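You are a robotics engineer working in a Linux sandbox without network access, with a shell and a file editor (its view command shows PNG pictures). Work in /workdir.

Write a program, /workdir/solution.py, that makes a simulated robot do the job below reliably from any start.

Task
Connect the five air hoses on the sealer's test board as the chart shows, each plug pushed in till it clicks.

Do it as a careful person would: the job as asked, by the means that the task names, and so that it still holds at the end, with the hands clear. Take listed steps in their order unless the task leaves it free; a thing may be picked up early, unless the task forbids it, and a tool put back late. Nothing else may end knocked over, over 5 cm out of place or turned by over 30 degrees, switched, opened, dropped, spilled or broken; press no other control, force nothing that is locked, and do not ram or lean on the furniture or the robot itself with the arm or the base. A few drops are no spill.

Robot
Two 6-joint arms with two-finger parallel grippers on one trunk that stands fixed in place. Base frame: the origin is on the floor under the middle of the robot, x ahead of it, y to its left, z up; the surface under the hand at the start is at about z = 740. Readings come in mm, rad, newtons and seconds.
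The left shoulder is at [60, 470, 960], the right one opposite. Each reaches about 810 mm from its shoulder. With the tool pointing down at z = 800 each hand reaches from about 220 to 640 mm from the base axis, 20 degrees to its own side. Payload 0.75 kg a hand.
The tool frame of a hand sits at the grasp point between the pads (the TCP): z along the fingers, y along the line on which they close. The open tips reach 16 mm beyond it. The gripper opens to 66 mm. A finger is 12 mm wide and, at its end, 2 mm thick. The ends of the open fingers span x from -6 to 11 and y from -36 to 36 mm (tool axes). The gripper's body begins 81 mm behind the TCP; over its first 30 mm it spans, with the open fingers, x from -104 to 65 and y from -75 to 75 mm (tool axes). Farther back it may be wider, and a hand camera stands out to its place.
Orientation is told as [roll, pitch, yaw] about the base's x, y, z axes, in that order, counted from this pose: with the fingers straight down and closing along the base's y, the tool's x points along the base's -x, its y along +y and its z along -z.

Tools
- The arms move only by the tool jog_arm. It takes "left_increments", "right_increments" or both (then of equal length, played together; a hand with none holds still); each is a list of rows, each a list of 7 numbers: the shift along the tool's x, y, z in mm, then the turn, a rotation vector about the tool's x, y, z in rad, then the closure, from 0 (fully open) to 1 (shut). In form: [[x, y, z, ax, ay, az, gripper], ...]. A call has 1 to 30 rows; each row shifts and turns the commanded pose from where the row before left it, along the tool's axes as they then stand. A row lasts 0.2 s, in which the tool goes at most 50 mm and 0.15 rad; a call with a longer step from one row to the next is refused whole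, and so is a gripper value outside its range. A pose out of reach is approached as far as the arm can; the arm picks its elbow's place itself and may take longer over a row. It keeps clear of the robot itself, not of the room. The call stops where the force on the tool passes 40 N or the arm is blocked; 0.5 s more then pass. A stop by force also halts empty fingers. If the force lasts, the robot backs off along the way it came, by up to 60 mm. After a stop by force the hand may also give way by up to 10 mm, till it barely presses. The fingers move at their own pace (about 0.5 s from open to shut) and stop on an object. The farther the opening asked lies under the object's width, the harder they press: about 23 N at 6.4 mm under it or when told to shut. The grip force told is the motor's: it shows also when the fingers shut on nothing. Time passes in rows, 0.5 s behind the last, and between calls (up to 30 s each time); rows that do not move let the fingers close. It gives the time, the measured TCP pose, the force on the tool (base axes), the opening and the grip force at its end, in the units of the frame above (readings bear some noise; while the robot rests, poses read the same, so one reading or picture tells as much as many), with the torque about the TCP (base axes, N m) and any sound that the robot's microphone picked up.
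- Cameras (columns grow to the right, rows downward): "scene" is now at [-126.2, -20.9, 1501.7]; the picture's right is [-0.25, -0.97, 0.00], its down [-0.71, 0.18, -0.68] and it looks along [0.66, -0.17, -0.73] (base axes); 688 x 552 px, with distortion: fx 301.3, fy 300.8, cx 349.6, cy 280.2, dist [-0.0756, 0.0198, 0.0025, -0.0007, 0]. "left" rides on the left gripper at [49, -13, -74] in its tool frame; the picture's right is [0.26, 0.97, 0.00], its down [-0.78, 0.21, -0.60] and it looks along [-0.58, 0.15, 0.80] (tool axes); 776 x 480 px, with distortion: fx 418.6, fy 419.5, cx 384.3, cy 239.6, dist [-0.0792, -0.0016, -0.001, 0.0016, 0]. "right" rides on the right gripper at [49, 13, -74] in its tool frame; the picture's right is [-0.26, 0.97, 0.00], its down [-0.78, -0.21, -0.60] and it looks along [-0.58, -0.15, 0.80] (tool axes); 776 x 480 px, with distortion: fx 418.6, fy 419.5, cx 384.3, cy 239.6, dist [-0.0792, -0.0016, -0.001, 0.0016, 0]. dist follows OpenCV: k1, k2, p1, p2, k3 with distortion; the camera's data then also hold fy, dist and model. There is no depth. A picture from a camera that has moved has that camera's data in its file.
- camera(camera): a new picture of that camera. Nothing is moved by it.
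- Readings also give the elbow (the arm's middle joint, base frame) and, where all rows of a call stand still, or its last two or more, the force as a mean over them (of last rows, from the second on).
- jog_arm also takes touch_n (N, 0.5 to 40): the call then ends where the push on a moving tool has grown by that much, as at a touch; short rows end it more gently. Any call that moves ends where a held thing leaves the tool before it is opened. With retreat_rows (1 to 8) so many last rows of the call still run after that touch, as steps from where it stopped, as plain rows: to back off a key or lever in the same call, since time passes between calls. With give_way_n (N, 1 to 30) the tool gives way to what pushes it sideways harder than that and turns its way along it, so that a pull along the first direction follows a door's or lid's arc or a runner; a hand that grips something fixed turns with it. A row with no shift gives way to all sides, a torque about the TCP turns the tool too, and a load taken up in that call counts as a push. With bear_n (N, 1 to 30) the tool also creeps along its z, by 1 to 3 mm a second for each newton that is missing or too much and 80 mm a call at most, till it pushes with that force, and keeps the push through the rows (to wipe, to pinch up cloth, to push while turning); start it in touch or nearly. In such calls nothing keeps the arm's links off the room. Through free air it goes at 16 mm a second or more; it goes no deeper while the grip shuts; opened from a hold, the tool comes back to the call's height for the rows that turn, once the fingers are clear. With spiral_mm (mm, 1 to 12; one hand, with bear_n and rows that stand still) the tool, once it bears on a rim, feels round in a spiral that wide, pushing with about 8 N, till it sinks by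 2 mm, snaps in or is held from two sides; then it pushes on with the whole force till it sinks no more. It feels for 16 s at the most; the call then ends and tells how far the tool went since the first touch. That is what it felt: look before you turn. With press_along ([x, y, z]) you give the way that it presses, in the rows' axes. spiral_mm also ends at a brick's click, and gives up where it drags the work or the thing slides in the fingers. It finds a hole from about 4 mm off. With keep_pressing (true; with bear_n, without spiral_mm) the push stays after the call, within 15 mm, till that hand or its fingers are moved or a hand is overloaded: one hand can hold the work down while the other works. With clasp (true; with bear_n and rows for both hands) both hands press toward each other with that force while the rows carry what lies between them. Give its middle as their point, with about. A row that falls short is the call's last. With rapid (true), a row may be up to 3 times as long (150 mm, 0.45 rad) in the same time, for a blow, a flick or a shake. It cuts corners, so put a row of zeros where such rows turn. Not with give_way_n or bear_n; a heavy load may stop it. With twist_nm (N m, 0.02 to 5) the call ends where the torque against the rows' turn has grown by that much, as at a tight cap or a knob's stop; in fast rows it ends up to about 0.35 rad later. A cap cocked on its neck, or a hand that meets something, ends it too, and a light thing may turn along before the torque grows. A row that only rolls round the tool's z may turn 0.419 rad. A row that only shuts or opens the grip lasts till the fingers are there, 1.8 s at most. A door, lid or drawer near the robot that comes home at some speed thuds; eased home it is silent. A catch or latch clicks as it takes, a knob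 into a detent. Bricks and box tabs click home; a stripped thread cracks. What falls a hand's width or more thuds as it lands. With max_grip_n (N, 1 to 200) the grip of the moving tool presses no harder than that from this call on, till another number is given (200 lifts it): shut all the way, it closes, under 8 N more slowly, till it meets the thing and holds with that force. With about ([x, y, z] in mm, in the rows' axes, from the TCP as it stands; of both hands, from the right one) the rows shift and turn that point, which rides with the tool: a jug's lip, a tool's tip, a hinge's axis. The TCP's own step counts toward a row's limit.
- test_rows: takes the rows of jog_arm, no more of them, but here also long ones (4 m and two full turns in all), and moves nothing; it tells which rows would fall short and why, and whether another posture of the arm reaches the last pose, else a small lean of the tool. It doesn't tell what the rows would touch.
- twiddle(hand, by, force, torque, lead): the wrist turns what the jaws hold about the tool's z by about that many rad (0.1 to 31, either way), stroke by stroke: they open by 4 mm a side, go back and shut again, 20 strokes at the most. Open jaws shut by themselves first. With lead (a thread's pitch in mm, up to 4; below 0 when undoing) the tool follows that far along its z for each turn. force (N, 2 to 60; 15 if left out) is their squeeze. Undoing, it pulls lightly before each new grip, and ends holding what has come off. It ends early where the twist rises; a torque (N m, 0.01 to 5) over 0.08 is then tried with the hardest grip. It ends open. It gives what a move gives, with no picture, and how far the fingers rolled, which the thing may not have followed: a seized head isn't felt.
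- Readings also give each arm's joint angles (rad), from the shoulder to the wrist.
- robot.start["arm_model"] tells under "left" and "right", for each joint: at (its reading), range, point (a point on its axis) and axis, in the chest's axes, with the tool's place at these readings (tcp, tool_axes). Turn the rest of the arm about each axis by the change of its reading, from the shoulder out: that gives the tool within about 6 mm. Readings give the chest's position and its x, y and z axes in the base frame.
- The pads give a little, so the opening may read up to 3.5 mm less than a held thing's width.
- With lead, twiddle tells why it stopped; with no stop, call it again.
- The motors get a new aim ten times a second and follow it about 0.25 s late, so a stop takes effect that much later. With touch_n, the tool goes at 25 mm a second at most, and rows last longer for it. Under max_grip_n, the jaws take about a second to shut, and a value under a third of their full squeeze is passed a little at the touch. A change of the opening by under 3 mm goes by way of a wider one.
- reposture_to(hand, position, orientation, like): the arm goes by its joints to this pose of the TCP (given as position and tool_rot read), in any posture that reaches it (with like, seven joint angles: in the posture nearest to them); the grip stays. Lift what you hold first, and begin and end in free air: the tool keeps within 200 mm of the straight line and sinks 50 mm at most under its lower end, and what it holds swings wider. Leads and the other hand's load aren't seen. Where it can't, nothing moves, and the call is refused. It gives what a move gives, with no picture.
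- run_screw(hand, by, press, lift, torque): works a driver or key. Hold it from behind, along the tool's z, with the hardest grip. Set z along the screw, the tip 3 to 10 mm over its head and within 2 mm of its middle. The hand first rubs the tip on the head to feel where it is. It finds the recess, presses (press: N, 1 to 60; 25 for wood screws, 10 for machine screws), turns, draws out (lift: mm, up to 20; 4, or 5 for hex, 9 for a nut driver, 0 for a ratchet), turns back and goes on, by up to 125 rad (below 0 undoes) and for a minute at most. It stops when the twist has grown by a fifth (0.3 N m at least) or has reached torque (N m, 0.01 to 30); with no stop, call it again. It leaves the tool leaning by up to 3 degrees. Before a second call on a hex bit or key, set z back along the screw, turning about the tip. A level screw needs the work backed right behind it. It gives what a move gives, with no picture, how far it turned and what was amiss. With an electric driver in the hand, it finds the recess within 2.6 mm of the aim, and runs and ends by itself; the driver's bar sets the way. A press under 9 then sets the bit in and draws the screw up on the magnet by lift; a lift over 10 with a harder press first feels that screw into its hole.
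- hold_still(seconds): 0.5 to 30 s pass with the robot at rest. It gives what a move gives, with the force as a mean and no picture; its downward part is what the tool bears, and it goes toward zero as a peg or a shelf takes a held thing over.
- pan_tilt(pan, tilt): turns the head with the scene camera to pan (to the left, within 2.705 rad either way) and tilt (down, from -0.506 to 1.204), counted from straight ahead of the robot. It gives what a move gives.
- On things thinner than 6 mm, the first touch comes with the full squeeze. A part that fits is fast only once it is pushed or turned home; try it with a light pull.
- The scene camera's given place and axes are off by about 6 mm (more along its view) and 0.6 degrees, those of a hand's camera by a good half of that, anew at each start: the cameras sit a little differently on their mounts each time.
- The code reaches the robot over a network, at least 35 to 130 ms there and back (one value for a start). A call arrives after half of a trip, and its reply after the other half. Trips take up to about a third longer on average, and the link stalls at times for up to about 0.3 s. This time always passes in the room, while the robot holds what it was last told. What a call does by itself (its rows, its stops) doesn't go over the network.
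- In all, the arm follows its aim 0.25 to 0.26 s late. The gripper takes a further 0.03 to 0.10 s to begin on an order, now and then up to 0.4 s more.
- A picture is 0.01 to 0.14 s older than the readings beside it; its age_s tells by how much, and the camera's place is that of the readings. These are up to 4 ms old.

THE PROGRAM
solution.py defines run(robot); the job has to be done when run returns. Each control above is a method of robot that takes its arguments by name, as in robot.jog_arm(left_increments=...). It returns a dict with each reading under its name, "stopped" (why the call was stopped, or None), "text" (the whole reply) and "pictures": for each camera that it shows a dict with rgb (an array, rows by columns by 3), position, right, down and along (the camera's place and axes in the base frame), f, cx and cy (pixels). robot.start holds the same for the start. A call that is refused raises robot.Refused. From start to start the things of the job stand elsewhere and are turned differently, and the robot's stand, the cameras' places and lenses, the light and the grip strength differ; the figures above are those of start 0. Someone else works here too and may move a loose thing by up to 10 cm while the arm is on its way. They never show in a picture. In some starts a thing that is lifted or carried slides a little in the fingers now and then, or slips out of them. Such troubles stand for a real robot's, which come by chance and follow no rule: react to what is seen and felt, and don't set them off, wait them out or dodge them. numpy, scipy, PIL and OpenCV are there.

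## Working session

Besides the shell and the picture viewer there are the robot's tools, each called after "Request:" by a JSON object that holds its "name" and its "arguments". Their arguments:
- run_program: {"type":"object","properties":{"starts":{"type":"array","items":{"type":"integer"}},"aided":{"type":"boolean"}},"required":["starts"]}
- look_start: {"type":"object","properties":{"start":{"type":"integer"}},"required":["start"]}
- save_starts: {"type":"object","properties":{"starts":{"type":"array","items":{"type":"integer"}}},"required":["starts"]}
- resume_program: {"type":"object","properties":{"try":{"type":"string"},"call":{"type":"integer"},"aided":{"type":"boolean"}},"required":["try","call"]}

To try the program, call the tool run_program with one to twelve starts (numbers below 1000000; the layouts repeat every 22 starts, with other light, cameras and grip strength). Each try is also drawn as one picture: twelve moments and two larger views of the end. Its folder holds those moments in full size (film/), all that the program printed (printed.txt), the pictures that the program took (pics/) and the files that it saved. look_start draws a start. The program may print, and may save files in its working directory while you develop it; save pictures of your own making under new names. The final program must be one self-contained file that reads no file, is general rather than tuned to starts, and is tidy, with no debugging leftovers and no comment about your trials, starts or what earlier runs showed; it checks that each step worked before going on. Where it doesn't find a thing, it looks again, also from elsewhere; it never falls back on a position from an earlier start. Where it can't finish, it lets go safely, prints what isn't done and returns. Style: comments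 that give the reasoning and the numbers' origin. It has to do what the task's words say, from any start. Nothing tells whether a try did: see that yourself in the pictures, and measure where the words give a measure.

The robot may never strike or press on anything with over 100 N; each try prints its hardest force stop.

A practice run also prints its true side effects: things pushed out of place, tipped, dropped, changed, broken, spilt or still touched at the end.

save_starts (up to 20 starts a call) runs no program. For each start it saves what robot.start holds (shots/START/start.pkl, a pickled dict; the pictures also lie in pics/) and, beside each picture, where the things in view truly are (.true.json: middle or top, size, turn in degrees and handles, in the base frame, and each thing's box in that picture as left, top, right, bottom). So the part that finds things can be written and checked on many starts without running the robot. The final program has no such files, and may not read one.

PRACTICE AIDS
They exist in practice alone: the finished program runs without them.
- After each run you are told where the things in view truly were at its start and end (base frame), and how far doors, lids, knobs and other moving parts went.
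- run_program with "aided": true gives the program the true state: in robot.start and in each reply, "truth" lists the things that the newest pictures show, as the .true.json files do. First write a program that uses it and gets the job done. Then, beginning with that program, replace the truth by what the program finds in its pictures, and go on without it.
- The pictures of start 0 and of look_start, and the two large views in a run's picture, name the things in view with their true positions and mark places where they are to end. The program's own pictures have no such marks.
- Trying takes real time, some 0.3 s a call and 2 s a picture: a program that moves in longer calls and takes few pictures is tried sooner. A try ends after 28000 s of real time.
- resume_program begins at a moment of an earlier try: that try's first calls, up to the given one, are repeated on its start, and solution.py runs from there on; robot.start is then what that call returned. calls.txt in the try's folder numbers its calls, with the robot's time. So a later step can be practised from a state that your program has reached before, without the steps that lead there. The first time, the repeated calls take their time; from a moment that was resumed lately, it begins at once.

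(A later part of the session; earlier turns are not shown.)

Request:
{"name": "run_program", "arguments": {"starts": [101,102,103,104,105,106,107,108]}}

```text
start 101: the program ran to its end; ended at 1065 s after 661 calls; force stops 0; side effects: air yellow hose a on the floor; air yellow hose b on the floor; picture: runs/038_start101/film.png
truly, at the start (base frame, mm): black air hose middle [396.0, -159.0, 744.0]; black hose plug middle [388.0, -11.0, 747.0], turned 118.0 degrees; black hose plug middle [404.0, -306.0, 747.0], turned 103.0 degrees; blue air hose middle [361.0, 66.0, 743.0]; blue hose plug middle [361.0, 244.0, 747.0], turned 90.0 degrees; blue hose plug middle [363.0, -112.0, 747.0], turned 115.0 degrees; red air hose middle [366.0, -414.0, 743.0]; red hose plug middle [311.0, -245.0, 747.0], turned 126.0 degrees; red hose plug middle [423.0, -583.0, 747.0], turned 128.0 degrees; yellow air hose middle [379.0, 136.0, 745.0]; yellow hose plug middle [427.0, 304.0, 747.0], turned -3.0 degrees; yellow hose plug middle [308.0, -27.0, 747.0], turned 162.0 degrees; green air hose middle [317.0, -340.0, 743.0]; green hose plug middle [263.0, -170.0, 747.0], turned 122.0 degrees; green hose plug middle [371.0, -509.0, 747.0], turned 124.0 degrees
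truly, at the end (base frame, mm): black air hose middle [557.0, -133.0, 875.0]; black hose plug middle [495.0, -130.0, 797.0], turned -2.0 degrees; black hose plug middle [595.0, -160.0, 803.0], turned -120.0 degrees; blue air hose middle [563.0, -9.0, 880.0]; blue hose plug middle [570.0, 50.0, 803.0], turned -33.0 degrees; blue hose plug middle [495.0, -50.0, 797.0], turned 170.0 degrees; red air hose middle [519.0, -15.0, 835.0]; red hose plug middle [495.0, -90.0, 797.0], turned -3.0 degrees; red hose plug middle [569.0, 100.0, 804.0], turned -156.0 degrees; green air hose middle [499.0, -263.0, 876.0]; green hose plug middle [495.0, -210.0, 797.0], turned -144.0 degrees; green hose plug middle [570.0, -310.0, 803.0], turned -104.0 degrees
{'x': 0, 'valve C': ('loud', np.int64(1)), 'valve D': ('silent', np.int64(0))}
IN P; IN OUT; IN A; IN UP; PULLED silent True; IN D; IN OPEN; IN B; lay DOWN; IN DOWN; lay C; PULLED loud True; IN C; yellow hose: no plug found that can be grasped
The yellow plug is no longer seen in valve C
The green plug is no longer seen in valve D
re D; IN D; yellow hose: no plug found that can be grasped
yellow hose: no plug found that can be grasped
Not done: yellow hose to valve C, yellow hose to gate SHUT
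sim 1065 real 1531 cpu 114 pics 188

start 102: the program ran to its end; ended at 744 s after 474 calls; force stops 1, the hardest at 40 N; side effects: none; picture: runs/038_start102/film.png
truly, at the start (base frame, mm): black air hose middle [397.0, -66.0, 744.0]; black hose plug middle [386.0, 82.0, 747.0], turned 119.0 degrees; black hose plug middle [408.0, -213.0, 747.0], turned 104.0 degrees; blue air hose middle [327.0, 171.0, 743.0]; blue hose plug middle [321.0, 348.0, 747.0], turned 102.0 degrees; blue hose plug middle [333.0, -7.0, 747.0], turned 125.0 degrees; red air hose middle [275.0, -353.0, 743.0]; red hose plug middle [282.0, -175.0, 747.0], turned 106.0 degrees; red hose plug middle [269.0, -531.0, 747.0], turned 108.0 degrees; yellow air hose middle [292.0, 156.0, 743.0]; yellow hose plug middle [282.0, 334.0, 747.0], turned 117.0 degrees; yellow hose plug middle [302.0, -22.0, 747.0], turned 105.0 degrees; green air hose middle [350.0, -304.0, 743.0]; green hose plug middle [342.0, -126.0, 747.0], turned 107.0 degrees; green hose plug middle [358.0, -482.0, 747.0], turned 109.0 degrees
truly, at the end (base frame, mm): black air hose middle [557.0, -71.0, 868.0]; black hose plug middle [595.0, -110.0, 803.0], turned 117.0 degrees; black hose plug middle [495.0, -80.0, 797.0], turned -180.0 degrees; blue air hose middle [561.0, 43.0, 883.0]; blue hose plug middle [570.0, 100.0, 803.0], turned 28.0 degrees; blue hose plug middle [495.0, 0.0, 797.0], turned -180.0 degrees; red air hose middle [521.0, 34.0, 833.0]; red hose plug middle [570.0, 148.0, 810.0], turned 66.0 degrees; red hose plug middle [495.0, -40.0, 797.0], turned -179.0 degrees; yellow air hose middle [552.0, -211.0, 878.0]; yellow hose plug middle [569.0, -310.0, 811.0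], turned -8.0 degrees; yellow hose plug middle [495.0, -120.0, 797.0], turned 176.0 degrees; green air hose middle [563.0, -202.0, 881.0]; green hose plug middle [495.0, -160.0, 797.0], turned 2.0 degrees; green hose plug middle [570.0, -260.0, 803.0], turned -170.0 degrees
{'x': 0, 'gate SHUT': ('loud', np.int64(1)), 'kicker DOWN': ('silent', np.int64(0))}
IN P; IN OUT; IN A; IN UP; IN D; IN OPEN; IN B; lay DOWN; re DOWN; PULLED silent False; IN DOWN; IN C; lay SHUT; PULLED loud False; IN SHUT; All five hoses are connected.
sim 743 real 1090 cpu 77 pics 113

start 103: the program ran to its end; ended at 950 s after 623 calls; force stops 0; side effects: none; picture: runs/038_start103/film.png
truly, at the start (base frame, mm): black air hose middle [315.0, 109.0, 744.0]; black hose plug middle [311.0, 257.0, 747.0], turned 117.0 degrees; black hose plug middle [319.0, -39.0, 747.0], turned 101.0 degrees; blue air hose middle [279.0, 266.0, 743.0]; blue hose plug middle [274.0, 444.0, 747.0], turned 101.0 degrees; blue hose plug middle [284.0, 88.0, 747.0], turned 124.0 degrees; red air hose middle [241.0, -180.0, 743.0]; red hose plug middle [257.0, -3.0, 747.0], turned 103.0 degrees; red hose plug middle [226.0, -358.0, 747.0], turned 105.0 degrees; yellow air hose middle [217.0, 173.0, 743.0]; yellow hose plug middle [220.0, 351.0, 747.0], turned 113.0 degrees; green air hose middle [307.0, -152.0, 743.0]; green hose plug middle [292.0, 26.0, 747.0], turned 109.0 degrees; green hose plug middle [323.0, -329.0, 747.0], turned 112.0 degrees; air line chart middle [747.0, 83.0, 873.0], turned -86.0 degrees
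truly, at the end (base frame, mm): black air hose middle [520.0, 76.0, 854.0]; black hose plug middle [445.0, 70.0, 797.0], turned 97.0 degrees; black hose plug middle [545.0, 41.0, 804.0], turned -165.0 degrees; blue air hose middle [520.0, 192.0, 874.0]; blue hose plug middle [521.0, 250.0, 803.0], turned 37.0 degrees; blue hose plug middle [445.0, 150.0, 797.0], turned -179.0 degrees; red air hose middle [510.0, 194.0, 869.0]; red hose plug middle [445.0, 110.0, 797.0], turned 19.0 degrees; red hose plug middle [521.0, 300.0, 803.0], turned 125.0 degrees; yellow air hose middle [509.0, -57.0, 870.0]; yellow hose plug middle [520.0, -160.0, 803.0], turned 54.0 degrees; yellow hose plug middle [445.0, 30.0, 797.0], turned 162.0 degrees; green air hose middle [523.0, -46.0, 870.0]; green hose plug middle [445.0, -10.0, 797.0], turned 0.0 degrees; green hose plug middle [520.0, -110.0, 803.0], turned -143.0 degrees
{'x': 0, 'valve P': ('loud', np.int64(0)), 'gate OPEN': ('silent', np.int64(0))}
re P; PULLED loud True; IN P; The black plug is no longer seen in valve P
IN P; re OUT; IN OUT; IN A; IN UP; IN D; PULLED silent True; IN OPEN; re B; IN B; IN DOWN; re C; IN C; IN SHUT; The green plug is no longer seen in gate OPEN
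re OPEN; IN OPEN; All five hoses are connected.
sim 949 real 1593 cpu 94 pics 150

start 104: the program ran to its end; ended at 890 s after 600 calls; force stops 0; side effects: none; picture: runs/038_start104/film.png
truly, at the start (base frame, mm): black air hose middle [351.0, -142.0, 744.0]; black hose plug middle [346.0, 6.0, 747.0], turned 119.0 degrees; black hose plug middle [356.0, -290.0, 747.0], turned 87.0 degrees; blue air hose middle [332.0, 119.0, 743.0]; blue hose plug middle [348.0, 296.0, 747.0], turned 94.0 degrees; blue hose plug middle [315.0, -58.0, 747.0], turned 118.0 degrees; red air hose middle [262.0, -383.0, 743.0]; red hose plug middle [341.0, -226.0, 747.0], turned 36.0 degrees; red hose plug middle [234.0, -553.0, 747.0], turned 141.0 degrees; yellow air hose middle [259.0, 203.0, 743.0]; yellow hose plug middle [287.0, 379.0, 747.0], turned 105.0 degrees; yellow hose plug middle [231.0, 27.0, 747.0], turned 92.0 degrees; green air hose middle [293.0, -297.0, 745.0]; green hose plug middle [256.0, -123.0, 747.0], turned 143.0 degrees; green hose plug middle [326.0, -472.0, 747.0], turned 81.0 degrees
truly, at the end (base frame, mm): black air hose middle [516.0, -69.0, 857.0]; black hose plug middle [445.0, -80.0, 797.0], turned 2.0 degrees; black hose plug middle [545.0, -110.0, 803.0], turned -137.0 degrees; blue air hose middle [512.0, 44.0, 882.0]; blue hose plug middle [520.0, 100.0, 803.0], turned -21.0 degrees; blue hose plug middle [445.0, 0.0, 797.0], turned 179.0 degrees; red air hose middle [471.0, 35.0, 840.0]; red hose plug middle [445.0, -40.0, 797.0], turned 0.0 degrees; red hose plug middle [520.0, 150.0, 803.0], turned -151.0 degrees; yellow air hose middle [512.0, -184.0, 848.0]; yellow hose plug middle [520.0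, -309.0, 803.0], turned 122.0 degrees; yellow hose plug middle [444.0, -120.0, 797.0], turned 28.0 degrees; green air hose middle [481.0, -222.0, 890.0]; green hose plug middle [445.0, -161.0, 797.0], turned -4.0 degrees; green hose plug middle [520.0, -260.0, 803.0], turned -112.0 degrees
{'x': 0, 'gate OPEN': ('loud', np.int64(1)), 'valve C': ('silent', np.int64(0))}
IN P; re OUT; IN OUT; IN A; IN UP; IN D; lay OPEN; PULLED loud True; IN OPEN; The green plug is no longer seen in gate OPEN
IN B; lay DOWN; IN DOWN; re C; PULLED silent True; IN C; IN SHUT; The yellow plug is no longer seen in valve C
IN OPEN; re C; IN C; All five hoses are connected.
sim 889 real 1455 cpu 98 pics 150

start 105: the program ran to its end; ended at 1039 s after 642 calls; force stops 0; side effects: none; picture: runs/038_start105/film.png
truly, at the start (base frame, mm): black air hose middle [377.0, -160.0, 744.0]; black hose plug middle [383.0, -12.0, 747.0], turned 113.0 degrees; black hose plug middle [372.0, -308.0, 747.0], turned 98.0 degrees; blue air hose middle [383.0, 185.0, 743.0]; blue hose plug middle [423.0, 359.0, 747.0], turned 87.0 degrees; blue hose plug middle [343.0, 12.0, 747.0], turned 110.0 degrees; red air hose middle [346.0, -310.0, 743.0]; red hose plug middle [296.0, -140.0, 747.0], turned 96.0 degrees; red hose plug middle [394.0, -481.0, 747.0], turned 107.0 degrees; yellow air hose middle [324.0, 120.0, 743.0]; yellow hose plug middle [370.0, 292.0, 747.0], turned 99.0 degrees; yellow hose plug middle [278.0, -52.0, 747.0], turned 86.0 degrees; green air hose middle [321.0, -317.0, 745.0]; green hose plug middle [356.0, -143.0, 747.0], turned 173.0 degrees; green hose plug middle [310.0, -492.0, 747.0], turned 8.0 degrees
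truly, at the end (base frame, mm): black air hose middle [559.0, -82.0, 821.0]; black hose plug middle [495.0, -79.0, 797.0], turned -4.0 degrees; black hose plug middle [595.0, -110.0, 803.0], turned -103.0 degrees; blue air hose middle [562.0, 49.0, 882.0]; blue hose plug middle [570.0, 100.0, 803.0], turned 8.0 degrees; blue hose plug middle [495.0, 0.0, 797.0], turned 178.0 degrees; red air hose middle [517.0, 27.0, 800.0]; red hose plug middle [495.0, -40.0, 797.0], turned 179.0 degrees; yellow air hose middle [562.0, -196.0, 857.0]; yellow hose plug middle [495.0, -120.0, 797.0], turned 26.0 degrees; yellow hose plug middle [570.0, -310.0, 803.0], turned -54.0 degrees; green air hose middle [575.0, -201.0, 864.0]; green hose plug middle [495.0, -160.0, 797.0], turned 41.0 degrees; green hose plug middle [570.0, -260.0, 803.0], turned 137.0 degrees
{'x': 0, 'valve C': ('loud', np.int64(0)), 'kicker DOWN': ('silent', np.int64(0))}
IN P; re OUT; IN OUT; IN A; IN UP; IN D; IN OPEN; IN B; lay DOWN; re DOWN; PULLED silent True; IN DOWN; PULLED loud True; IN C; The yellow plug is no longer seen in valve C
The red plug is no longer seen in kicker DOWN
IN C; IN SHUT; red hose: no plug found that can be grasped
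red hose: no plug found that can be grasped
Not done: red hose to kicker DOWN
sim 1039 real 1538 cpu 116 pics 177

start 106: the program ran to its end; ended at 861 s after 576 calls; force stops 0; side effects: none; picture: runs/038_start106/film.png
truly, at the start (base frame, mm): black air hose middle [348.0, -55.0, 744.0]; black hose plug middle [357.0, 93.0, 747.0], turned 111.0 degrees; black hose plug middle [339.0, -202.0, 747.0], turned 96.0 degrees; blue air hose middle [304.0, 219.0, 743.0]; blue hose plug middle [300.0, 397.0, 747.0], turned 101.0 degrees; blue hose plug middle [307.0, 41.0, 747.0], turned 124.0 degrees; red air hose middle [303.0, -284.0, 744.0]; red hose plug middle [248.0, -115.0, 747.0], turned 13.0 degrees; red hose plug middle [351.0, -454.0, 747.0], turned -173.0 degrees; yellow hose plug middle [222.0, -8.0, 747.0], turned 103.0 degrees; green air hose middle [301.0, -280.0, 744.0]; green hose plug middle [291.0, -103.0, 747.0], turned 12.0 degrees; green hose plug middle [309.0, -457.0, 747.0], turned -169.0 degrees; air line chart middle [723.0, -52.0, 873.0], turned -85.0 degrees
truly, at the end (base frame, mm): black air hose middle [507.0, -35.0, 875.0]; black hose plug middle [445.0, -30.0, 797.0], turned 2.0 degrees; black hose plug middle [545.0, -60.0, 803.0], turned -122.0 degrees; blue air hose middle [510.0, 92.0, 883.0]; blue hose plug middle [520.0, 150.0, 803.0], turned 23.0 degrees; blue hose plug middle [445.0, 50.0, 797.0], turned -177.0 degrees; red air hose middle [488.0, 88.0, 869.0]; red hose plug middle [520.0, 200.0, 803.0], turned -17.0 degrees; red hose plug middle [445.0, 10.0, 797.0], turned -120.0 degrees; yellow air hose middle [512.0, -154.0, 865.0]; yellow hose plug middle [520.0, -260.0,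 803.0], turned 72.0 degrees; yellow hose plug middle [445.0, -70.0, 797.0], turned 164.0 degrees; green air hose middle [512.0, -151.0, 882.0]; green hose plug middle [445.0, -110.0, 797.0], turned 17.0 degrees; green hose plug middle [520.0, -210.0, 803.0], turned -123.0 degrees
{'x': 0, 'gate OPEN': ('loud', np.int64(1)), 'valve B': ('silent', np.int64(1))}
IN P; IN OUT; IN A; IN UP; IN D; lay OPEN; PULLED loud True; IN OPEN; The green plug is no longer seen in gate OPEN
lay B; PULLED silent True; IN B; IN DOWN; re C; IN C; IN SHUT; The red plug is no longer seen in valve B
IN OPEN; IN B; All five hoses are connected.
sim 860 real 1375 cpu 99 pics 144

start 107: the program ran to its end; ended at 925 s after 601 calls; force stops 0; side effects: none; picture: runs/038_start107/film.png
truly, at the start (base frame, mm): black air hose middle [345.0, -71.0, 744.0]; black hose plug middle [381.0, 73.0, 747.0], turned 25.0 degrees; black hose plug middle [302.0, -212.0, 747.0], turned 164.0 degrees; blue air hose middle [354.0, 234.0, 743.0]; blue hose plug middle [362.0, 412.0, 747.0], turned 97.0 degrees; blue hose plug middle [346.0, 56.0, 747.0], turned 121.0 degrees; red air hose middle [292.0, -178.0, 743.0]; red hose plug middle [318.0, -2.0, 747.0], turned 97.0 degrees; red hose plug middle [268.0, -355.0, 747.0], turned 100.0 degrees; yellow air hose middle [281.0, 192.0, 743.0]; yellow hose plug middle [291.0, 370.0, 747.0], turned 111.0 degrees; yellow hose plug middle [271.0, 14.0, 747.0], turned 98.0 degrees; green air hose middle [341.0, -272.0, 744.0]; green hose plug middle [254.0, -120.0, 747.0], turned 37.0 degrees; green hose plug middle [390.0, -442.0, 747.0], turned -168.0 degrees
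truly, at the end (base frame, mm): black air hose middle [551.0, -39.0, 878.0]; black hose plug middle [495.0, -30.0, 797.0], turned -2.0 degrees; black hose plug middle [595.0, -60.0, 803.0], turned -108.0 degrees; blue air hose middle [535.0, 123.0, 846.0]; blue hose plug middle [495.0, 50.0, 797.0], turned -140.0 degrees; blue hose plug middle [570.0, 150.0, 803.0], turned -133.0 degrees; red air hose middle [554.0, 102.0, 874.0]; red hose plug middle [495.0, 10.0, 797.0], turned -16.0 degrees; red hose plug middle [570.0, 200.0, 803.0], turned -178.0 degrees; yellow air hose middle [521.0, -169.0, 817.0]; yellow hose plug middle [495.0, -70.0, 797.0], turned -72.0 degrees; yellow hose plug middle [570.0, -260.0, 803.0], turned -98.0 degrees; green air hose middle [570.0, -131.0, 854.0]; green hose plug middle [570.0, -210.0, 803.0], turned 160.0 degrees; green hose plug middle [495.0, -110.0, 797.0], turned 175.0 degrees
{'x': 0, 'valve C': ('loud', np.int64(1)), 'valve A': ('silent', np.int64(1))}
IN P; IN OUT; lay A; PULLED silent True; IN A; IN UP; IN D; IN OPEN; IN B; IN DOWN; re C; lay C; PULLED loud True; IN C; The yellow plug is no longer seen in valve C
The blue plug is no longer seen in valve A
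re C; IN C; re SHUT; IN SHUT; IN A; All five hoses are connected.
sim 924 real 1573 cpu 86 pics 142

start 108: the program ran to its end; ended at 1108 s after 672 calls; force stops 0; side effects: none; picture: runs/038_start108/film.png
truly, at the start (base frame, mm): black air hose middle [452.0, -95.0, 744.0]; black hose plug middle [447.0, 53.0, 747.0], turned 117.0 degrees; black hose plug middle [459.0, -243.0, 747.0], turned 106.0 degrees; blue air hose middle [437.0, 111.0, 743.0]; blue hose plug middle [503.0, 274.0, 747.0], turned 43.0 degrees; blue hose plug middle [399.0, -62.0, 747.0], turned 101.0 degrees; red air hose middle [346.0, -362.0, 743.0]; red hose plug middle [347.0, -184.0, 747.0], turned 108.0 degrees; red hose plug middle [345.0, -540.0, 747.0], turned 110.0 degrees; yellow air hose middle [328.0, 55.0, 743.0]; yellow hose plug middle [318.0, 233.0, 747.0], turned 117.0 degrees; yellow hose plug middle [338.0, -123.0, 747.0], turned 105.0 degrees; green air hose middle [446.0, -365.0, 743.0]; green hose plug middle [400.0, -193.0, 747.0], turned 125.0 degrees; green hose plug middle [503.0, -532.0, 747.0], turned 140.0 degrees
truly, at the end (base frame, mm): black air hose middle [625.0, -129.0, 849.0]; black hose plug middle [545.0, -130.0, 797.0], turned 121.0 degrees; black hose plug middle [645.0, -160.0, 803.0], turned 126.0 degrees; blue air hose middle [640.0, -15.0, 818.0]; blue hose plug middle [615.0, 83.0, 791.0], turned -118.0 degrees; blue hose plug middle [545.0, -50.0, 797.0], turned 162.0 degrees; red air hose middle [570.0, -11.0, 831.0]; red hose plug middle [545.0, -90.0, 797.0], turned -3.0 degrees; red hose plug middle [620.0, 100.0, 803.0], turned -162.0 degrees; yellow air hose middle [609.0, -256.0, 869.0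]; yellow hose plug middle [620.0, -360.0, 803.0], turned 35.0 degrees; yellow hose plug middle [545.0, -170.0, 797.0], turned -178.0 degrees; green air hose middle [618.0, -248.0, 875.0]; green hose plug middle [545.0, -210.0, 797.0], turned -2.0 degrees; green hose plug middle [620.0, -310.0, 803.0], turned -165.0 degrees
{'x': 0, 'valve P': ('loud', np.int64(0)), 'kicker UP': ('silent', np.int64(0))}
PULLED loud True; IN P; The black plug is no longer seen in valve P
lay P; IN P; IN OUT; IN A; PULLED silent True; IN UP; IN D; IN OPEN; IN B; lay DOWN; re DOWN; IN DOWN; IN C; IN SHUT; The blue plug is no longer seen in kicker UP
blue hose: no plug found that can be grasped
blue hose: no plug found that can be grasped
Not done: blue hose to kicker UP
sim 1107 real 1698 cpu 143 pics 187
```

```bash
cd /workdir && grep -B22 -A3 PULLED runs/038_start102/log.txt | cut -c1-220; grep -E "review|seated\?" runs/038_start102/log.txt; tail -5 runs/038_start102/calls.txt | cut -c1-300
```

```text
   d090 held 0.72 True w 12.6 [ 5.2 -0.3 10.7] 62.67
   firm 12.6 7.74 -1.09
   firm 12.6 7.74 -1.09
   d091 board 0.66 47 [ 0.1  0.  -0. ] [-0.1  0.2 -0.1]
   d091 held 0.65 True w 12.6 [ 5.3 -0.3 10.7] 63.0
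   try -1.1 0
    over [1.6 0.6 7. ]
    over [1.4 1.5 3.8]
    over [-0.   1.5  1. ]
    over [-1.4  0.5 -0.5]
    push [-0.3  0.1 -1.9] 1.24 12.6 
    push [-0.6  0.3 -3.5] 2.41 12.6 
    push [-0.8  0.3 -5. ] 3.57 12.6 
    push [-0.6  0.3 -6.2] 4.89 12.6 
    push [-0.8  0.5 -7.2] 6.27 12.6 
    push [-0.6  0.5 -8.3] 7.62 12.6 
    push [ -0.7   0.5 -12.2] 7.83 12.6 snap
    stop [ -0.4   0.5 -12.4]
    pull -0.56
   note 589.6 ['stopped in row 2 (left hand): the arm was blocked; the commanded pose is now the measured one']
take_aim left True [  0.1 -15.6  -7.1  -2.3   1.   -1. ]
inj the left arm was stopped: stopped in row 2 (left hand): the arm was blocked; the commanded pose is now the measured one
PULLED kicker DOWN silent False
IN kicker DOWN d092
== yellow valve C 593.9
  travel left 20 [  67.   34.   58.   -9.   71. -156.] lag [ 1.  6. -4. -3. -2. -1.]
--
   d107 board 0.79 48 [0.1 0.1 0.1] [-0.1 -0.1  0.1]
   d107 held 0.77 True w 12.4 [ 5.4  0.2 13.4] 56.65
   firm 12.4 5.93 -2.56
   firm 12.4 5.93 -2.56
   d108 board 0.75 45 [0.1 0.  0.1] [-0.1  0.1 -0.3]
   d108 held 0.75 True w 12.4 [ 5.4  0.2 13.5] 56.55
   try -1.1 0
    over [-0.3 -0.2  5.6]
    over [-0.6  0.1  3. ]
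    push [ 0.1 -0.3 -1. ] 0.08 12.4 
    push [ 0.3  0.  -2.9] 1.14 12.2 
    push [ 0.5  0.2 -4.3] 2.39 12.4 
    push [-0.   0.  -6.2] 3.45 12.4 
    push [-0.1  0.  -7.1] 4.99 12.2 
    push [ 0.5 -0.1 -8.6] 6.24 12.4 
    push [  0.1  -0.2 -12.1] 6.5 12.2 snap
    stop [  0.7  -0.2 -12.8]
    pull -0.43
lay gate SHUT [ 290.2 -114.1  747. ] [-57.3  -0.4  -0.5]
   note 723.0 ['stopped in row 3 (right hand): the force on the tool passed its limit at 40 N (the readings are from after the stop); the commanded pose is now the measured one']
take_aim right True [ -0.8 -16.8  -6.6  -2.2   4.3  -0.9]
inj the right arm was stopped: stopped in row 3 (right hand): the force on the tool passed its limit at 40 N (the readings are from after the stop); the commanded pose is now the measured one
PULLED gate SHUT loud False
IN gate SHUT d109
  travel right 16 [ 28.   4. 103. -11.  56.  33.] lag [ 6. 10. -9. -4.  3. 10.]
  d110 review gate SHUT 0 [ 452.7 -295.9  982.5]
  d110 review gate SHUT 0 [ 452.7 -295.9  982.5]
   seated? gate SHUT 0.67 True
   seated? gate OPEN 0.62 True
   seated? regulator OUT 0.46 True
  d111 review valve D 0 [ 379.1 -143.7  975.2]
   seated? valve D 0.6 True
   seated? valve C 0.66 True
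   seated? valve P 0.49 True
   seated? valve B 0.62 True
   seated? valve A 0.45 True
  d112 review kicker UP 0 [436.2  37.7 955.6]
   seated? kicker UP 0.59 True
   seated? kicker DOWN 0.65 True
470 738.4 s jog_arm
471 738.5 s camera
472 742.9 s jog_arm
473 743.7 s reposture_to
474 743.8 s camera
```

```bash
cd /workdir && grep -B8 -A8 "PULLED valve C" runs/038_start101/log.txt | cut -c1-220; grep -B4 PULLED runs/038_start10[3-4]/log.txt | cut -c1-220
```

```text
    push [ 0.8 -0.2 -8.3] 9.35 12.7 
    push [  0.8  -0.1 -11. ] 9.96 12.7 snap
    stop [  0.9  -0.1 -11.5]
    pull -0.5
   note 614.1 ['heard: pop']
lay valve C [ 370.4 -189.1  747. ] [11.6 56.1 -0. ]
  travel right 26 [ 39.  24. 114.  12.  32. 124.] lag [-1.  8. -2.  4. -1.  6.]
   set [2.9 1.4 2.5] [2.0, 0.5, 3.1]
PULLED valve C loud True
IN valve C d099
== yellow gate SHUT 629.6
  travel right 22 [ 14.   5. 101.   0.  93.  10.] lag [-3.  8. -8.  3.  7. -1.]
   note 637.5 ['heard: thud, thud, thud']
  d100 search [ 321. -397.] []
  travel right 4 [ 21.   0. 107.   3.  91.  16.] lag [ 4. -5.  8.  2.  1.  1.]
  d101 search [ 284. -359.] []
  travel right 4 [27. 18. 82.  5. 97. 23.] lag [ 2. 14. -3.  1. -1. -3.]
runs/038_start103/log.txt-    push [ -0.2  -0.5 -12.3] 8.19 12.7 snap
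runs/038_start103/log.txt-    stop [ -0.1  -0.3 -12.4]
runs/038_start103/log.txt-    pull -0.49
runs/038_start103/log.txt-   note 166.2 ['heard: pop']
runs/038_start103/log.txt:PULLED valve P loud True
--
runs/038_start103/log.txt-    push [ -0.3   0.  -12.4] 6.7 12.7 snap
runs/038_start103/log.txt-    stop [ -0.2   0.1 -12.4]
runs/038_start103/log.txt-    pull -0.39
runs/038_start103/log.txt-   note 560.6 ['heard: pop']
runs/038_start103/log.txt:PULLED gate OPEN silent True
--
runs/038_start104/log.txt-   note 391.9 ['heard: pop']
runs/038_start104/log.txt-lay gate OPEN [280.8 -71.5 747. ] [-34.6  45.7  -0. ]
runs/038_start104/log.txt-  travel right 17 [46. 35. 99. 45. 50. 63.] lag [ -2.   1.   4.  11.  -0. -13.]
runs/038_start104/log.txt-   set [0.  1.3 1.2] [-5.0, -4.4, 4.2]
runs/038_start104/log.txt:PULLED gate OPEN loud True
--
runs/038_start104/log.txt-    push [  0.4   0.3 -12.7] 7.7 12.5 snap
runs/038_start104/log.txt-    stop [  0.4   0.4 -12.7]
runs/038_start104/log.txt-    pull 0.12
runs/038_start104/log.txt-   note 691.5 ['heard: pop']
runs/038_start104/log.txt:PULLED valve C silent True
```

```bash
cd /workdir && cat dev/lib.py; cat dev/t40.py | head -40; sed -n 1,140p dev/src/b_edges.py | grep -n "class \|def "
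```

```text
import glob,os,pickle,json,time,sys
_d=os.path.dirname(os.path.abspath(__file__))
for _f in sorted(glob.glob(_d+'/src/*.py')): exec(compile(open(_f).read(),_f,'exec'))
np.set_printoptions(precision=2,suppress=True,linewidth=170)
def rpypose(o,h): return pose(Rotation.from_euler('xyz',o[h+'_tool_rot']).as_matrix()@np.diag([-1.,1,-1]),o[h+'_position'])
def draw(view,*fits,mask=True):
    im=np.clip(view.rgb[...,::-1],0,255).astype(np.uint8).copy()
    if mask:
        cs,_=cv2.findContours(1-view.open,cv2.RETR_LIST,cv2.CHAIN_APPROX_NONE); cv2.drawContours(im,cs,-1,(255,0,255),1)
    for f in fits:
        if f is None: continue
        e,p,n,j,s=f._layout(f.step,0)
        if not len(e): continue
        off,tr,sh=f._measure(e,p,n,2)
        for q,o,t,v in zip(p,off,tr,sh):
            if v: cv2.circle(im,tuple(np.rint(q*8).astype(int)),7,(0,255,0) if t>0 and abs(o)<1 else (0,0,255),-1,cv2.LINE_AA,3)
    return im
def sheet(ims,cols,path='/workdir/tmp/a.png',sc=1):
    ims=[cv2.resize(i,None,fx=sc,fy=sc,interpolation=cv2.INTER_AREA) for i in ims]
    H=max(i.shape[0] for i in ims);W=max(i.shape[1] for i in ims)
    ims=[np.pad(i,((0,H-i.shape[0]),(0,W-i.shape[1]),(0,0))) for i in ims]
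    while len(ims)%cols: ims.append(ims[0]*0)
    cv2.imwrite(path,np.vstack([np.hstack(ims[i:i+cols]) for i in range(0,len(ims),cols)]))
def LOG(*a): pass
def SHOW(*a): pass
HK=[]
def HOOK(x): HK.append(x)
def loadpic(f):
    p=json.load(open(f[:-4]+'.json')); p['rgb']=cv2.imread(f)[...,::-1]; return View(p)
def records(run):
    R='/workdir/runs/%s/'%run; pics=sorted(glob.glob(R+'pics/*.png'),key=lambda f:int(os.path.basename(f).split('_')[0]))[3:]; f=open(R+'views.pkl','rb'); out=[]
    while True:
        try: r=pickle.load(f)
        except Exception: return out
        if r['n']>len(pics): continue
        r['file']=pics[r['n']-1]; r['run']=run; out.append(r)
def recview(r):
    v=loadpic(r['file']); v.frame=r['frame']; v.open=cv2.imdecode(r['mask'],0)
    b=Bench(r['board'])
    for s in r['seated']: b.add_plug(s)
    return v,b
LAY={0:(532,-130),1:(482,-80),2:(532,-80),3:(482,20),4:(532,-80),5:(532,-80),6:(482,20),7:(482,70),8:(582,-130),9:(482,-30),10:(482,-30),11:(482,-130),12:(532,-30),13:(532,-130),14:(532,-80),15:(482,70),16:(482,-80),17:(532,-80),18:(482,-30),19:(532,-30),20:(582,-130),21:(482,-80)}
def trueplugs(r,colour):
    off=r['board'][:3,3]-[*LAY[int(r['run'].split('start')[1].split('_')[0])%22],740]
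    return [(np.array(t['centre'])+off,t.get('tilt',0)) for t in r['truth'] or [] if t['name']==colour+' hose plug']
def crop(v,x,txt,f=None,size=130,gain=1.0):
    d=norm(x-v.frame[:3,3]); h=int(42*420/d)
    im=np.pad(draw(v,f,mask=False),((h,h),(h,h),(0,0))); u,w=np.clip(v.project(x).astype(int),0,[775,479]); c=cv2.resize(im[w:w+2*h,u:u+2*h],(size,size),interpolation=cv2.INTER_CUBIC)
    c=(255*(c/255.)**gain).astype(np.uint8); cv2.putText(c,txt,(1,11),0,.38,(0,255,255),1); return c
def trueposes(r,colour):
    off=r['board'][:3,3]-[*LAY[int(r['run'].split('start')[1].split('_')[0])%22],740]
    C=[np.array(c)+off for t in r['truth'] or [] if t['name']==colour+' air hose' for c in t['corners']]; out=[]
    for x,t in trueplugs(r,colour):
        c=min(C,key=lambda c:norm(c-x),default=None)
        out.append((x,unit(x-c) if c is not None and norm(x-c)<25 else None))
    return out
MK=[]
def MARK(x): MK[:]=sorted(x,key=lambda m:-m[1])

def SAY(*a): pass
def fakearms(r):
    out=[]
    for side,(e,m) in zip(SIDES,r['arms']):
        a=Arm.__new__(Arm); a.side=side; a.errors=e; a.told_mount=m; a.hold=None; a.opening=a.jaws=24.
        a.joints=postures(side,pose(DOWN,SHOULDERS[side]+[290,0,50]))[0]
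        if side==r['side']: a.joints=r['joints']; a.hold=r['hold']
        out.append(a)
    return out
def fakeconn(r,colour):
    b=Bench(r['board'])
    for s in r['seated']: b.add_plug(s)
    st=Station.__new__(Station); st.arms=fakearms(r); st.bench=b; st.arm=[a for a in st.arms if a.side==r['side']][0]; st.clutter=Clutter(b)
    h=[h for h in CHART if h.colour==colour][0]
    return Connection(st,h,[s for s in h.sockets if s not in b.seated][0],None)
def hd(p): return int(np.arctan2(p[1,2],p[0,2])/DEG)
exec(open('dev/backoff.py').read().split("if __name__")[0])
r=[r for r in recs('runs/036_start472077') if r['n']==62][0]
arm=Arm.__new__(Arm); arm.side='right'; arm.errors,arm.told_mount=r['arms'][1]; arm.joints=r['joints']; arm.hold=None; arm.jaws=arm.opening=24
b=Bench(r['board'])
for s in r['seated']-{'valve D'}: b.add_plug(s)
print(arm.errors[:6]/DEG,arm.errors[8:11],b.room(arm,arm.joints,24))
def parts(q):
    tool,(told,piv,_)=arm.tool_at(q),chain(arm.side,q)
    pts=np.concatenate([fingers_at(24),HAND_BODY]); m=np.minimum(7,0.1*(16-pts[:,2])-2)
    G=[b.gaps(apply(tool,pts))-m,gaps(apply(tool,pts)-arm.errors[8:11],ROBOT_BODY)-m,gaps(apply(told,pts),ROBOT_BODY)-m]
    return [(round(float(g.min()),1),pts[g.argmin()]) for g in G]
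print(parts(arm.joints))
for q in arm.straight(arm.tool@pose(None,-50*EZ)): print(q/DEG,b.room(arm,q,24),parts(q))
22:def edge_points(at, along, out, tint, rounding=0.0, slack=0.1):
29:def line_edge(a, b, out, tint, spacing, rounding=0.0, slack=0.1):
36:def rectangle_edge(middle, half_u, half_v, tint, spacing, slack=0.1):
43:def circle_edge(middle, radius, tint, count, slack=0.1):
50:def cylinder_sides(foot, top, radius, eye, tint, spacing, slack=0.1):
56:def cylinder_outline(foot, height, radius, eye, tint, count):
70:def box_outline(low, high, eye, tint, spacing, rounding, slack):
85:def hidden_by_box(points, eye, low, high):
94:class View:
97:    def __init__(self, picture):
106:    def pixels(self, points):
117:    def project(self, points):
120:    def shows(self, pixels):
126:    def colours(self, pixels):
133:class Fit:
```

```bash
cd /workdir && cat dev/src/h_planning.py
```

```text
# ---------------------------------------------------------------------------
# Choosing where to look from, how to grasp, and from which side to insert.
#
# A lying plug is grasped aslant, its tip toward the hand's camera.  The same
# grasp then holds it upright, with the hand sloping down toward the socket and
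# the camera low enough to see both the tip and the socket's mouth.
#
# Costs only rank the choices: 1 is a slight drawback, 3 is worth an extra grasp.
# ---------------------------------------------------------------------------

GRASP_OPENING = 24.0   # 5 mm of play at each side of the sleeve, yet narrow among other hoses
LOOK_OPENING = 40.0    # wide enough to see a plug between the fingers from the hovering hand
TOWARD_CAMERA = unit([0.5, 0, -0.87])   # backing off this way keeps a plug in the picture
HOVER = 70.0
# The angles between fingers and plug, with what each costs.  The flattest leaves the
# gripper's body 35 mm over the table.  Those over 78 degrees, and the one with the tail
# toward the camera, only serve to fetch a plug that lies awkwardly.
BEST_SLANT = 57 * DEG
SLANTS = {BEST_SLANT: 0.0, 65 * DEG: 0.3, 73 * DEG: 0.9, 90 * DEG: 0.3, 108 * DEG: 1.0, -90 * DEG: 1.0}
INSERTING_SLANTS = 32 * DEG, 78 * DEG
LEANS = np.array([0, 10, -10, 20, -20, 28, -28]) * DEG   # about the plug's axis
# Where along the plug the fingers shut, from what opening, and at what cost: beside
# a block there may only be room for narrow jaws, or at the ferrule or the stem.
PINCHES = ((-2, GRASP_OPENING, 0.0), (-2, 18, 1.5), (-21, 14, 3.0), (21, 11, 4.0))
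FULL_BITE, FIRM_BITE, SHALLOW_BITE = 6.5, 4.5, 3.7   # how far the fingertips pass the plug's axis
MOST_SPIN = 3.6   # rad; spinning the hand farther would wind the hose round the fingers

Grasp = namedtuple("Grasp", "plug slant lean along opening arm joints cost", defaults=(None, None, 0))
Entry = namedtuple("Entry", "cost heading joints")


def facing(heading, pitch):
    """Tool axes: the fingers tipped forward from straight down, toward a heading."""
    return about(2, heading) @ about(1, -pitch) @ DOWN


def backed(tool, distance):
    return tool @ pose(None, distance * TOWARD_CAMERA)


def awkwardness(joints):
    """A nearly straight wrist or elbow makes small moves of the tool inexact."""
    return (5 * max(0, 0.4 - abs(joints[4])) + 4 * max(0, 0.8 - joints[2])
            + 0.05 * (abs(joints[3]) + abs(joints[5])))


def turning_cost(start, goal):
    """The cost of turning the wrist between two postures with a plug in the fingers."""
    turn = goal - start
    return np.inf if abs(turn[3] + turn[5]) > MOST_SPIN else 0.15 * np.abs(turn[3:]).sum()


def nearby_posture(arm, tool, joints):
    """The posture for this pose that a short straight move from `joints` gives, or None."""
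    reached = arm.straight(tool, joints)[-1]
    miss = step_between(arm.tool_at(reached), tool)
    return reached if norm(miss[3:]) < 3 and norm(miss[:3]) < 5 * DEG else None


def viewpoint(bench, arm, target, distance, pitch, heading=None):
    """A posture, near the given pitch and heading, from which the camera sees the target, or None."""
    sight = apply(arm.mount(), distance * unit([0, -0.33, 1]))   # just above the fingertips
    options = []
    for turn, tip in itertools.product(np.arange(-180, 180, 15) * DEG, np.arange(-50, 50, 10) * DEG):
        axes = facing(turn, tip)
        for joints in arm.postures(pose(axes, target - axes @ sight)):
            off_wish = 3 * abs(tip - pitch) + (0.3 * abs(turn) if heading is None
                                               else 2 * abs(wrap(turn - heading)))
            options.append((off_wish + 0.3 * (awkwardness(joints) + norm(joints - arm.joints)), joints))
    return next((joints for _, joints in sorted(options, key=lambda option: option[0])
                 if bench.room(arm, joints, FULL_OPENING, hoses=True) > 30), None)


def planned_hold(slant, along=0):
    """The plug's pose in the tool frame, with the fingertips' lower corner at full bite.

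    Its x axis points to the side of the hand."""
    depth = (FULL_BITE - 5 * abs(np.cos(slant))) / abs(np.sin(slant))
    axes = about(1, slant) @ about(2, np.pi * (slant < 0))
    return pose(axes, FINGER_TIP.mean(0) - depth * EZ - along * axes[:, 2])


def slant_of(hold):
    return np.arctan2(hold[0, 2], hold[2, 2])


def along_of(hold):
    """Where along a held plug the pads are."""
    return apply(inverse(hold), planned_hold(BEST_SLANT)[:3, 3])[2]


def grasp_pose(bench, grasp, shallow=False):
    """The tool's pose on a lying plug, and the bite that the ground leaves it."""
    leaning = grasp.plug @ pose(about(2, grasp.lean))
    tool = leaning @ inverse(planned_hold(grasp.slant, grasp.along))
    tips = np.concatenate([on_finger(FINGER_TIP, sign, grasp.opening + 2) for sign in (1, -1)])
    depth = SHALLOW_BITE if shallow else max(SLEEVE_RADIUS, bench.gaps(grasp.plug[None, :3, 3])[0])
    short = max(0, grasp.plug[2, 3] - depth - apply(tool, tips)[:, 2].min()) / leaning[2, 0]
    return shifted(tool, short * leaning[:3, 0]), FULL_BITE - short


def hover_posture(bench, grasp):
    """The posture from which this grasp begins, or None if the hand has no room for it."""
    arm, tool = grasp.arm, grasp_pose(bench, grasp)[0]
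    joints = arm.polish(grasp.joints, tool)
    for distance in (0, 25, HOVER):
        joints = nearby_posture(arm, backed(tool, distance), joints)
        opening = LOOK_OPENING if distance == HOVER else grasp.opening
        if joints is None or bench.room(arm, joints, opening) < 0:
            return None
    return joints


def over_mouth(mouth, heading, hold, height, before=0.0):
    """The tool's pose with the held plug upright and its tip this high over a mouth."""
    ahead = about(2, heading)[:, 0]
    plug = pose(axes_from(-EZ, -ahead), mouth - before * ahead + (height + PLUG_TIP) * EZ)
    return plug @ inverse(hold)


def entries(bench, arm, hold, mouth):
    """The headings with which a plug in this hold can be inserted, and the postures before it."""
    found = []
    for heading in np.arange(-90, 91, 10) * DEG:
        home = over_mouth(mouth, heading, hold, -SEAT_DEPTH)
        for joints in arm.postures(home):
            joints = arm.polish(joints, home)
            if bench.room(arm, joints, GRASP_OPENING) < 1:
                continue
            before = nearby_posture(arm, over_mouth(mouth, heading, hold, 24, 25), joints)
            if before is not None and bench.room(arm, before, GRASP_OPENING, hold) > 1:
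                cramped = max(0, 12 - bench.room(arm, joints, GRASP_OPENING, hoses=True))
                found.append(Entry(awkwardness(joints) + abs(heading) + 0.1 * cramped, heading, before))
    return found


def best_entry(options, joints):
    """The cheapest entry that can follow a posture, or None."""
    options = [entry._replace(cost=entry.cost + turning_cost(joints, entry.joints)) for entry in options]
    return min((entry for entry in options if entry.cost < np.inf),
               key=lambda entry: entry.cost, default=None)


class Planner:
    """Plans the way of a plug into one socket."""

    REGRIP, PASS = 2.5, 3.0   # the costs of shifting the grip, and of laying the plug down

    def __init__(self, bench, arms, socket, tether, favoured):
        """`favoured` are the sides whose arms may insert the plug without causing more work later."""
        self.bench, self.arms, self.tether = bench, arms, tether
        self.later = {arm: self.PASS * (arm.side not in favoured) for arm in arms}
        self.entries = {(arm, slant): entries(bench, arm, planned_hold(slant), bench.mouth(socket))
                        for arm in arms for slant in SLANTS if 0 < slant < INSERTING_SLANTS[1]}
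        self.ease = {arm: min((entry.cost for entry in self.entries[arm, BEST_SLANT]), default=np.inf)
                     + self.later[arm] for arm in arms}
        self.inserter = min(arms, key=self.ease.get)
        if self.ease[self.inserter] == np.inf:
            raise Mishap(f"neither hand has room at {socket}")
        self.tried = []   # grasps that have come to nothing

    def tried_at(self, plug):
        return [grasp for grasp in self.tried if norm(grasp.plug[:3, 3] - plug[:3, 3]) < 20]

    def sequel(self, grasp, bite):
        """What it costs to get from a grasp into the socket."""
        entry = best_entry(self.entries.get((grasp.arm, grasp.slant), []), grasp.joints)
        if entry and bite > FIRM_BITE and abs(grasp.along) < SLEEVE_HALF:
            return entry.cost + self.later[grasp.arm]
        return self.REGRIP + min(self.ease[grasp.arm] if grasp.slant > 0 else np.inf,
                                 self.PASS + self.ease[self.inserter])

    def grasp(self, plug):
        """The best grasp of a lying plug, or None."""
        options = []
        for slant, lean, (along, opening, cost) in itertools.product(SLANTS, LEANS, PINCHES):
            tool, bite = grasp_pose(self.bench, Grasp(plug, slant, lean, along, opening))
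            cost += SLANTS[slant] + 6 * abs(lean) + sum(old.slant == slant for old in self.tried_at(plug))
            reached = [Grasp(plug, slant, lean, along, opening, arm, joints)
                       for arm in self.arms if bite > 0 for joints in arm.postures(tool)]
            options += [grasp._replace(cost=cost + awkwardness(grasp.joints) + self.sequel(grasp, bite))
                        for grasp in reached]
        return next((grasp for grasp in sorted(options, key=lambda grasp: grasp.cost)
                     if hover_posture(self.bench, grasp) is not None), None)

    def resting_places(self, arm, taker, other_end, hose_gaps):
        """Poses for the held plug on bare table, within easy reach of `taker`; the best first.

        The plug should point away from the hose's other end, with little slack between,
        or the hose springs it round.  Other hoses should be over 32 mm off (half the open
        jaws), and the shoulder about 420 mm (the middle of its reach)."""
        places = apply(self.bench.board, list(itertools.product(
            range(TABLE_FRONT + 55, PLATE[0][0] - 40, 12), range(-480, 481, 20), [SLEEVE_RADIUS])))
        away = (places - other_end)[:, :2]
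        costs = (np.maximum(32 - hose_gaps(places), 0) / 4 + norm(places - arm.tool[:3, 3]) / 500
                 + np.abs(norm((places - SHOULDERS[taker.side])[:, :2]) - 420) / 120
                 + np.maximum(190 - norm(away), 0) / 80
                 + np.maximum(280 - places[:, 0], 0) / 20)   # nearer, the robot's platform is in the way
        spots = [(cost + turn ** 2, place, np.arctan2(way[1], way[0]) + turn)
                 for cost, place, way in zip(costs, places, away) for turn in np.arange(-60, 61, 20) * DEG
                 if not self.tether or norm(way) < self.tether.reach]
        return (lying(place, heading) for _, place, heading in sorted(spots, key=lambda spot: spot[0]))

    def setting_down(self, arm, other_end, hose_gaps, regrip):
        """The tool's pose to set the held plug on the table and the posture over it, or None.

        With `regrip` the hand must have room there to tip over to the best slant."""
        slant = slant_of(arm.hold)
        slant = np.sign(slant) * np.clip(abs(slant), BEST_SLANT, max(SLANTS))
        hold = pose(planned_hold(slant)[:3, :3], arm.hold[:3, 3])
        for plug in self.resting_places(arm, arm if regrip else self.inserter, other_end, hose_gaps):
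            tool = plug @ inverse(hold)
            for joints in arm.postures(tool):
                if turning_cost(arm.joints, joints) + awkwardness(joints) > 2:
                    continue
                lowest = np.r_[fingers_at(GRASP_OPENING), apply(arm.hold, [PLUG_TIP * EZ])]
                tool = shifted(tool, max(0, 0.5 - self.bench.gaps(apply(tool, lowest)).min()) * EZ)
                joints = arm.polish(joints, tool)
                above = nearby_posture(arm, shifted(tool, 35 * EZ), joints)
                if (above is not None and self.bench.room(arm, joints, GRASP_OPENING) > 0
                        and (not regrip or self.can_regrip(arm, plug, joints))):
                    return tool, above
        return None

    def can_regrip(self, arm, plug, joints):
        """Whether the hand can tip to the best slant and a little more, lift the plug and insert it."""
        tool = plug @ inverse(planned_hold(BEST_SLANT - 4 * DEG))
        for distance in (0, 35):
            joints = nearby_posture(arm, backed(tool, distance), joints)
            if (joints is None or awkwardness(joints) > 0.6
                    or self.bench.room(arm, joints, GRASP_OPENING) < 0):
                return False
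        return best_entry(self.entries[arm, BEST_SLANT], joints) is not None
```

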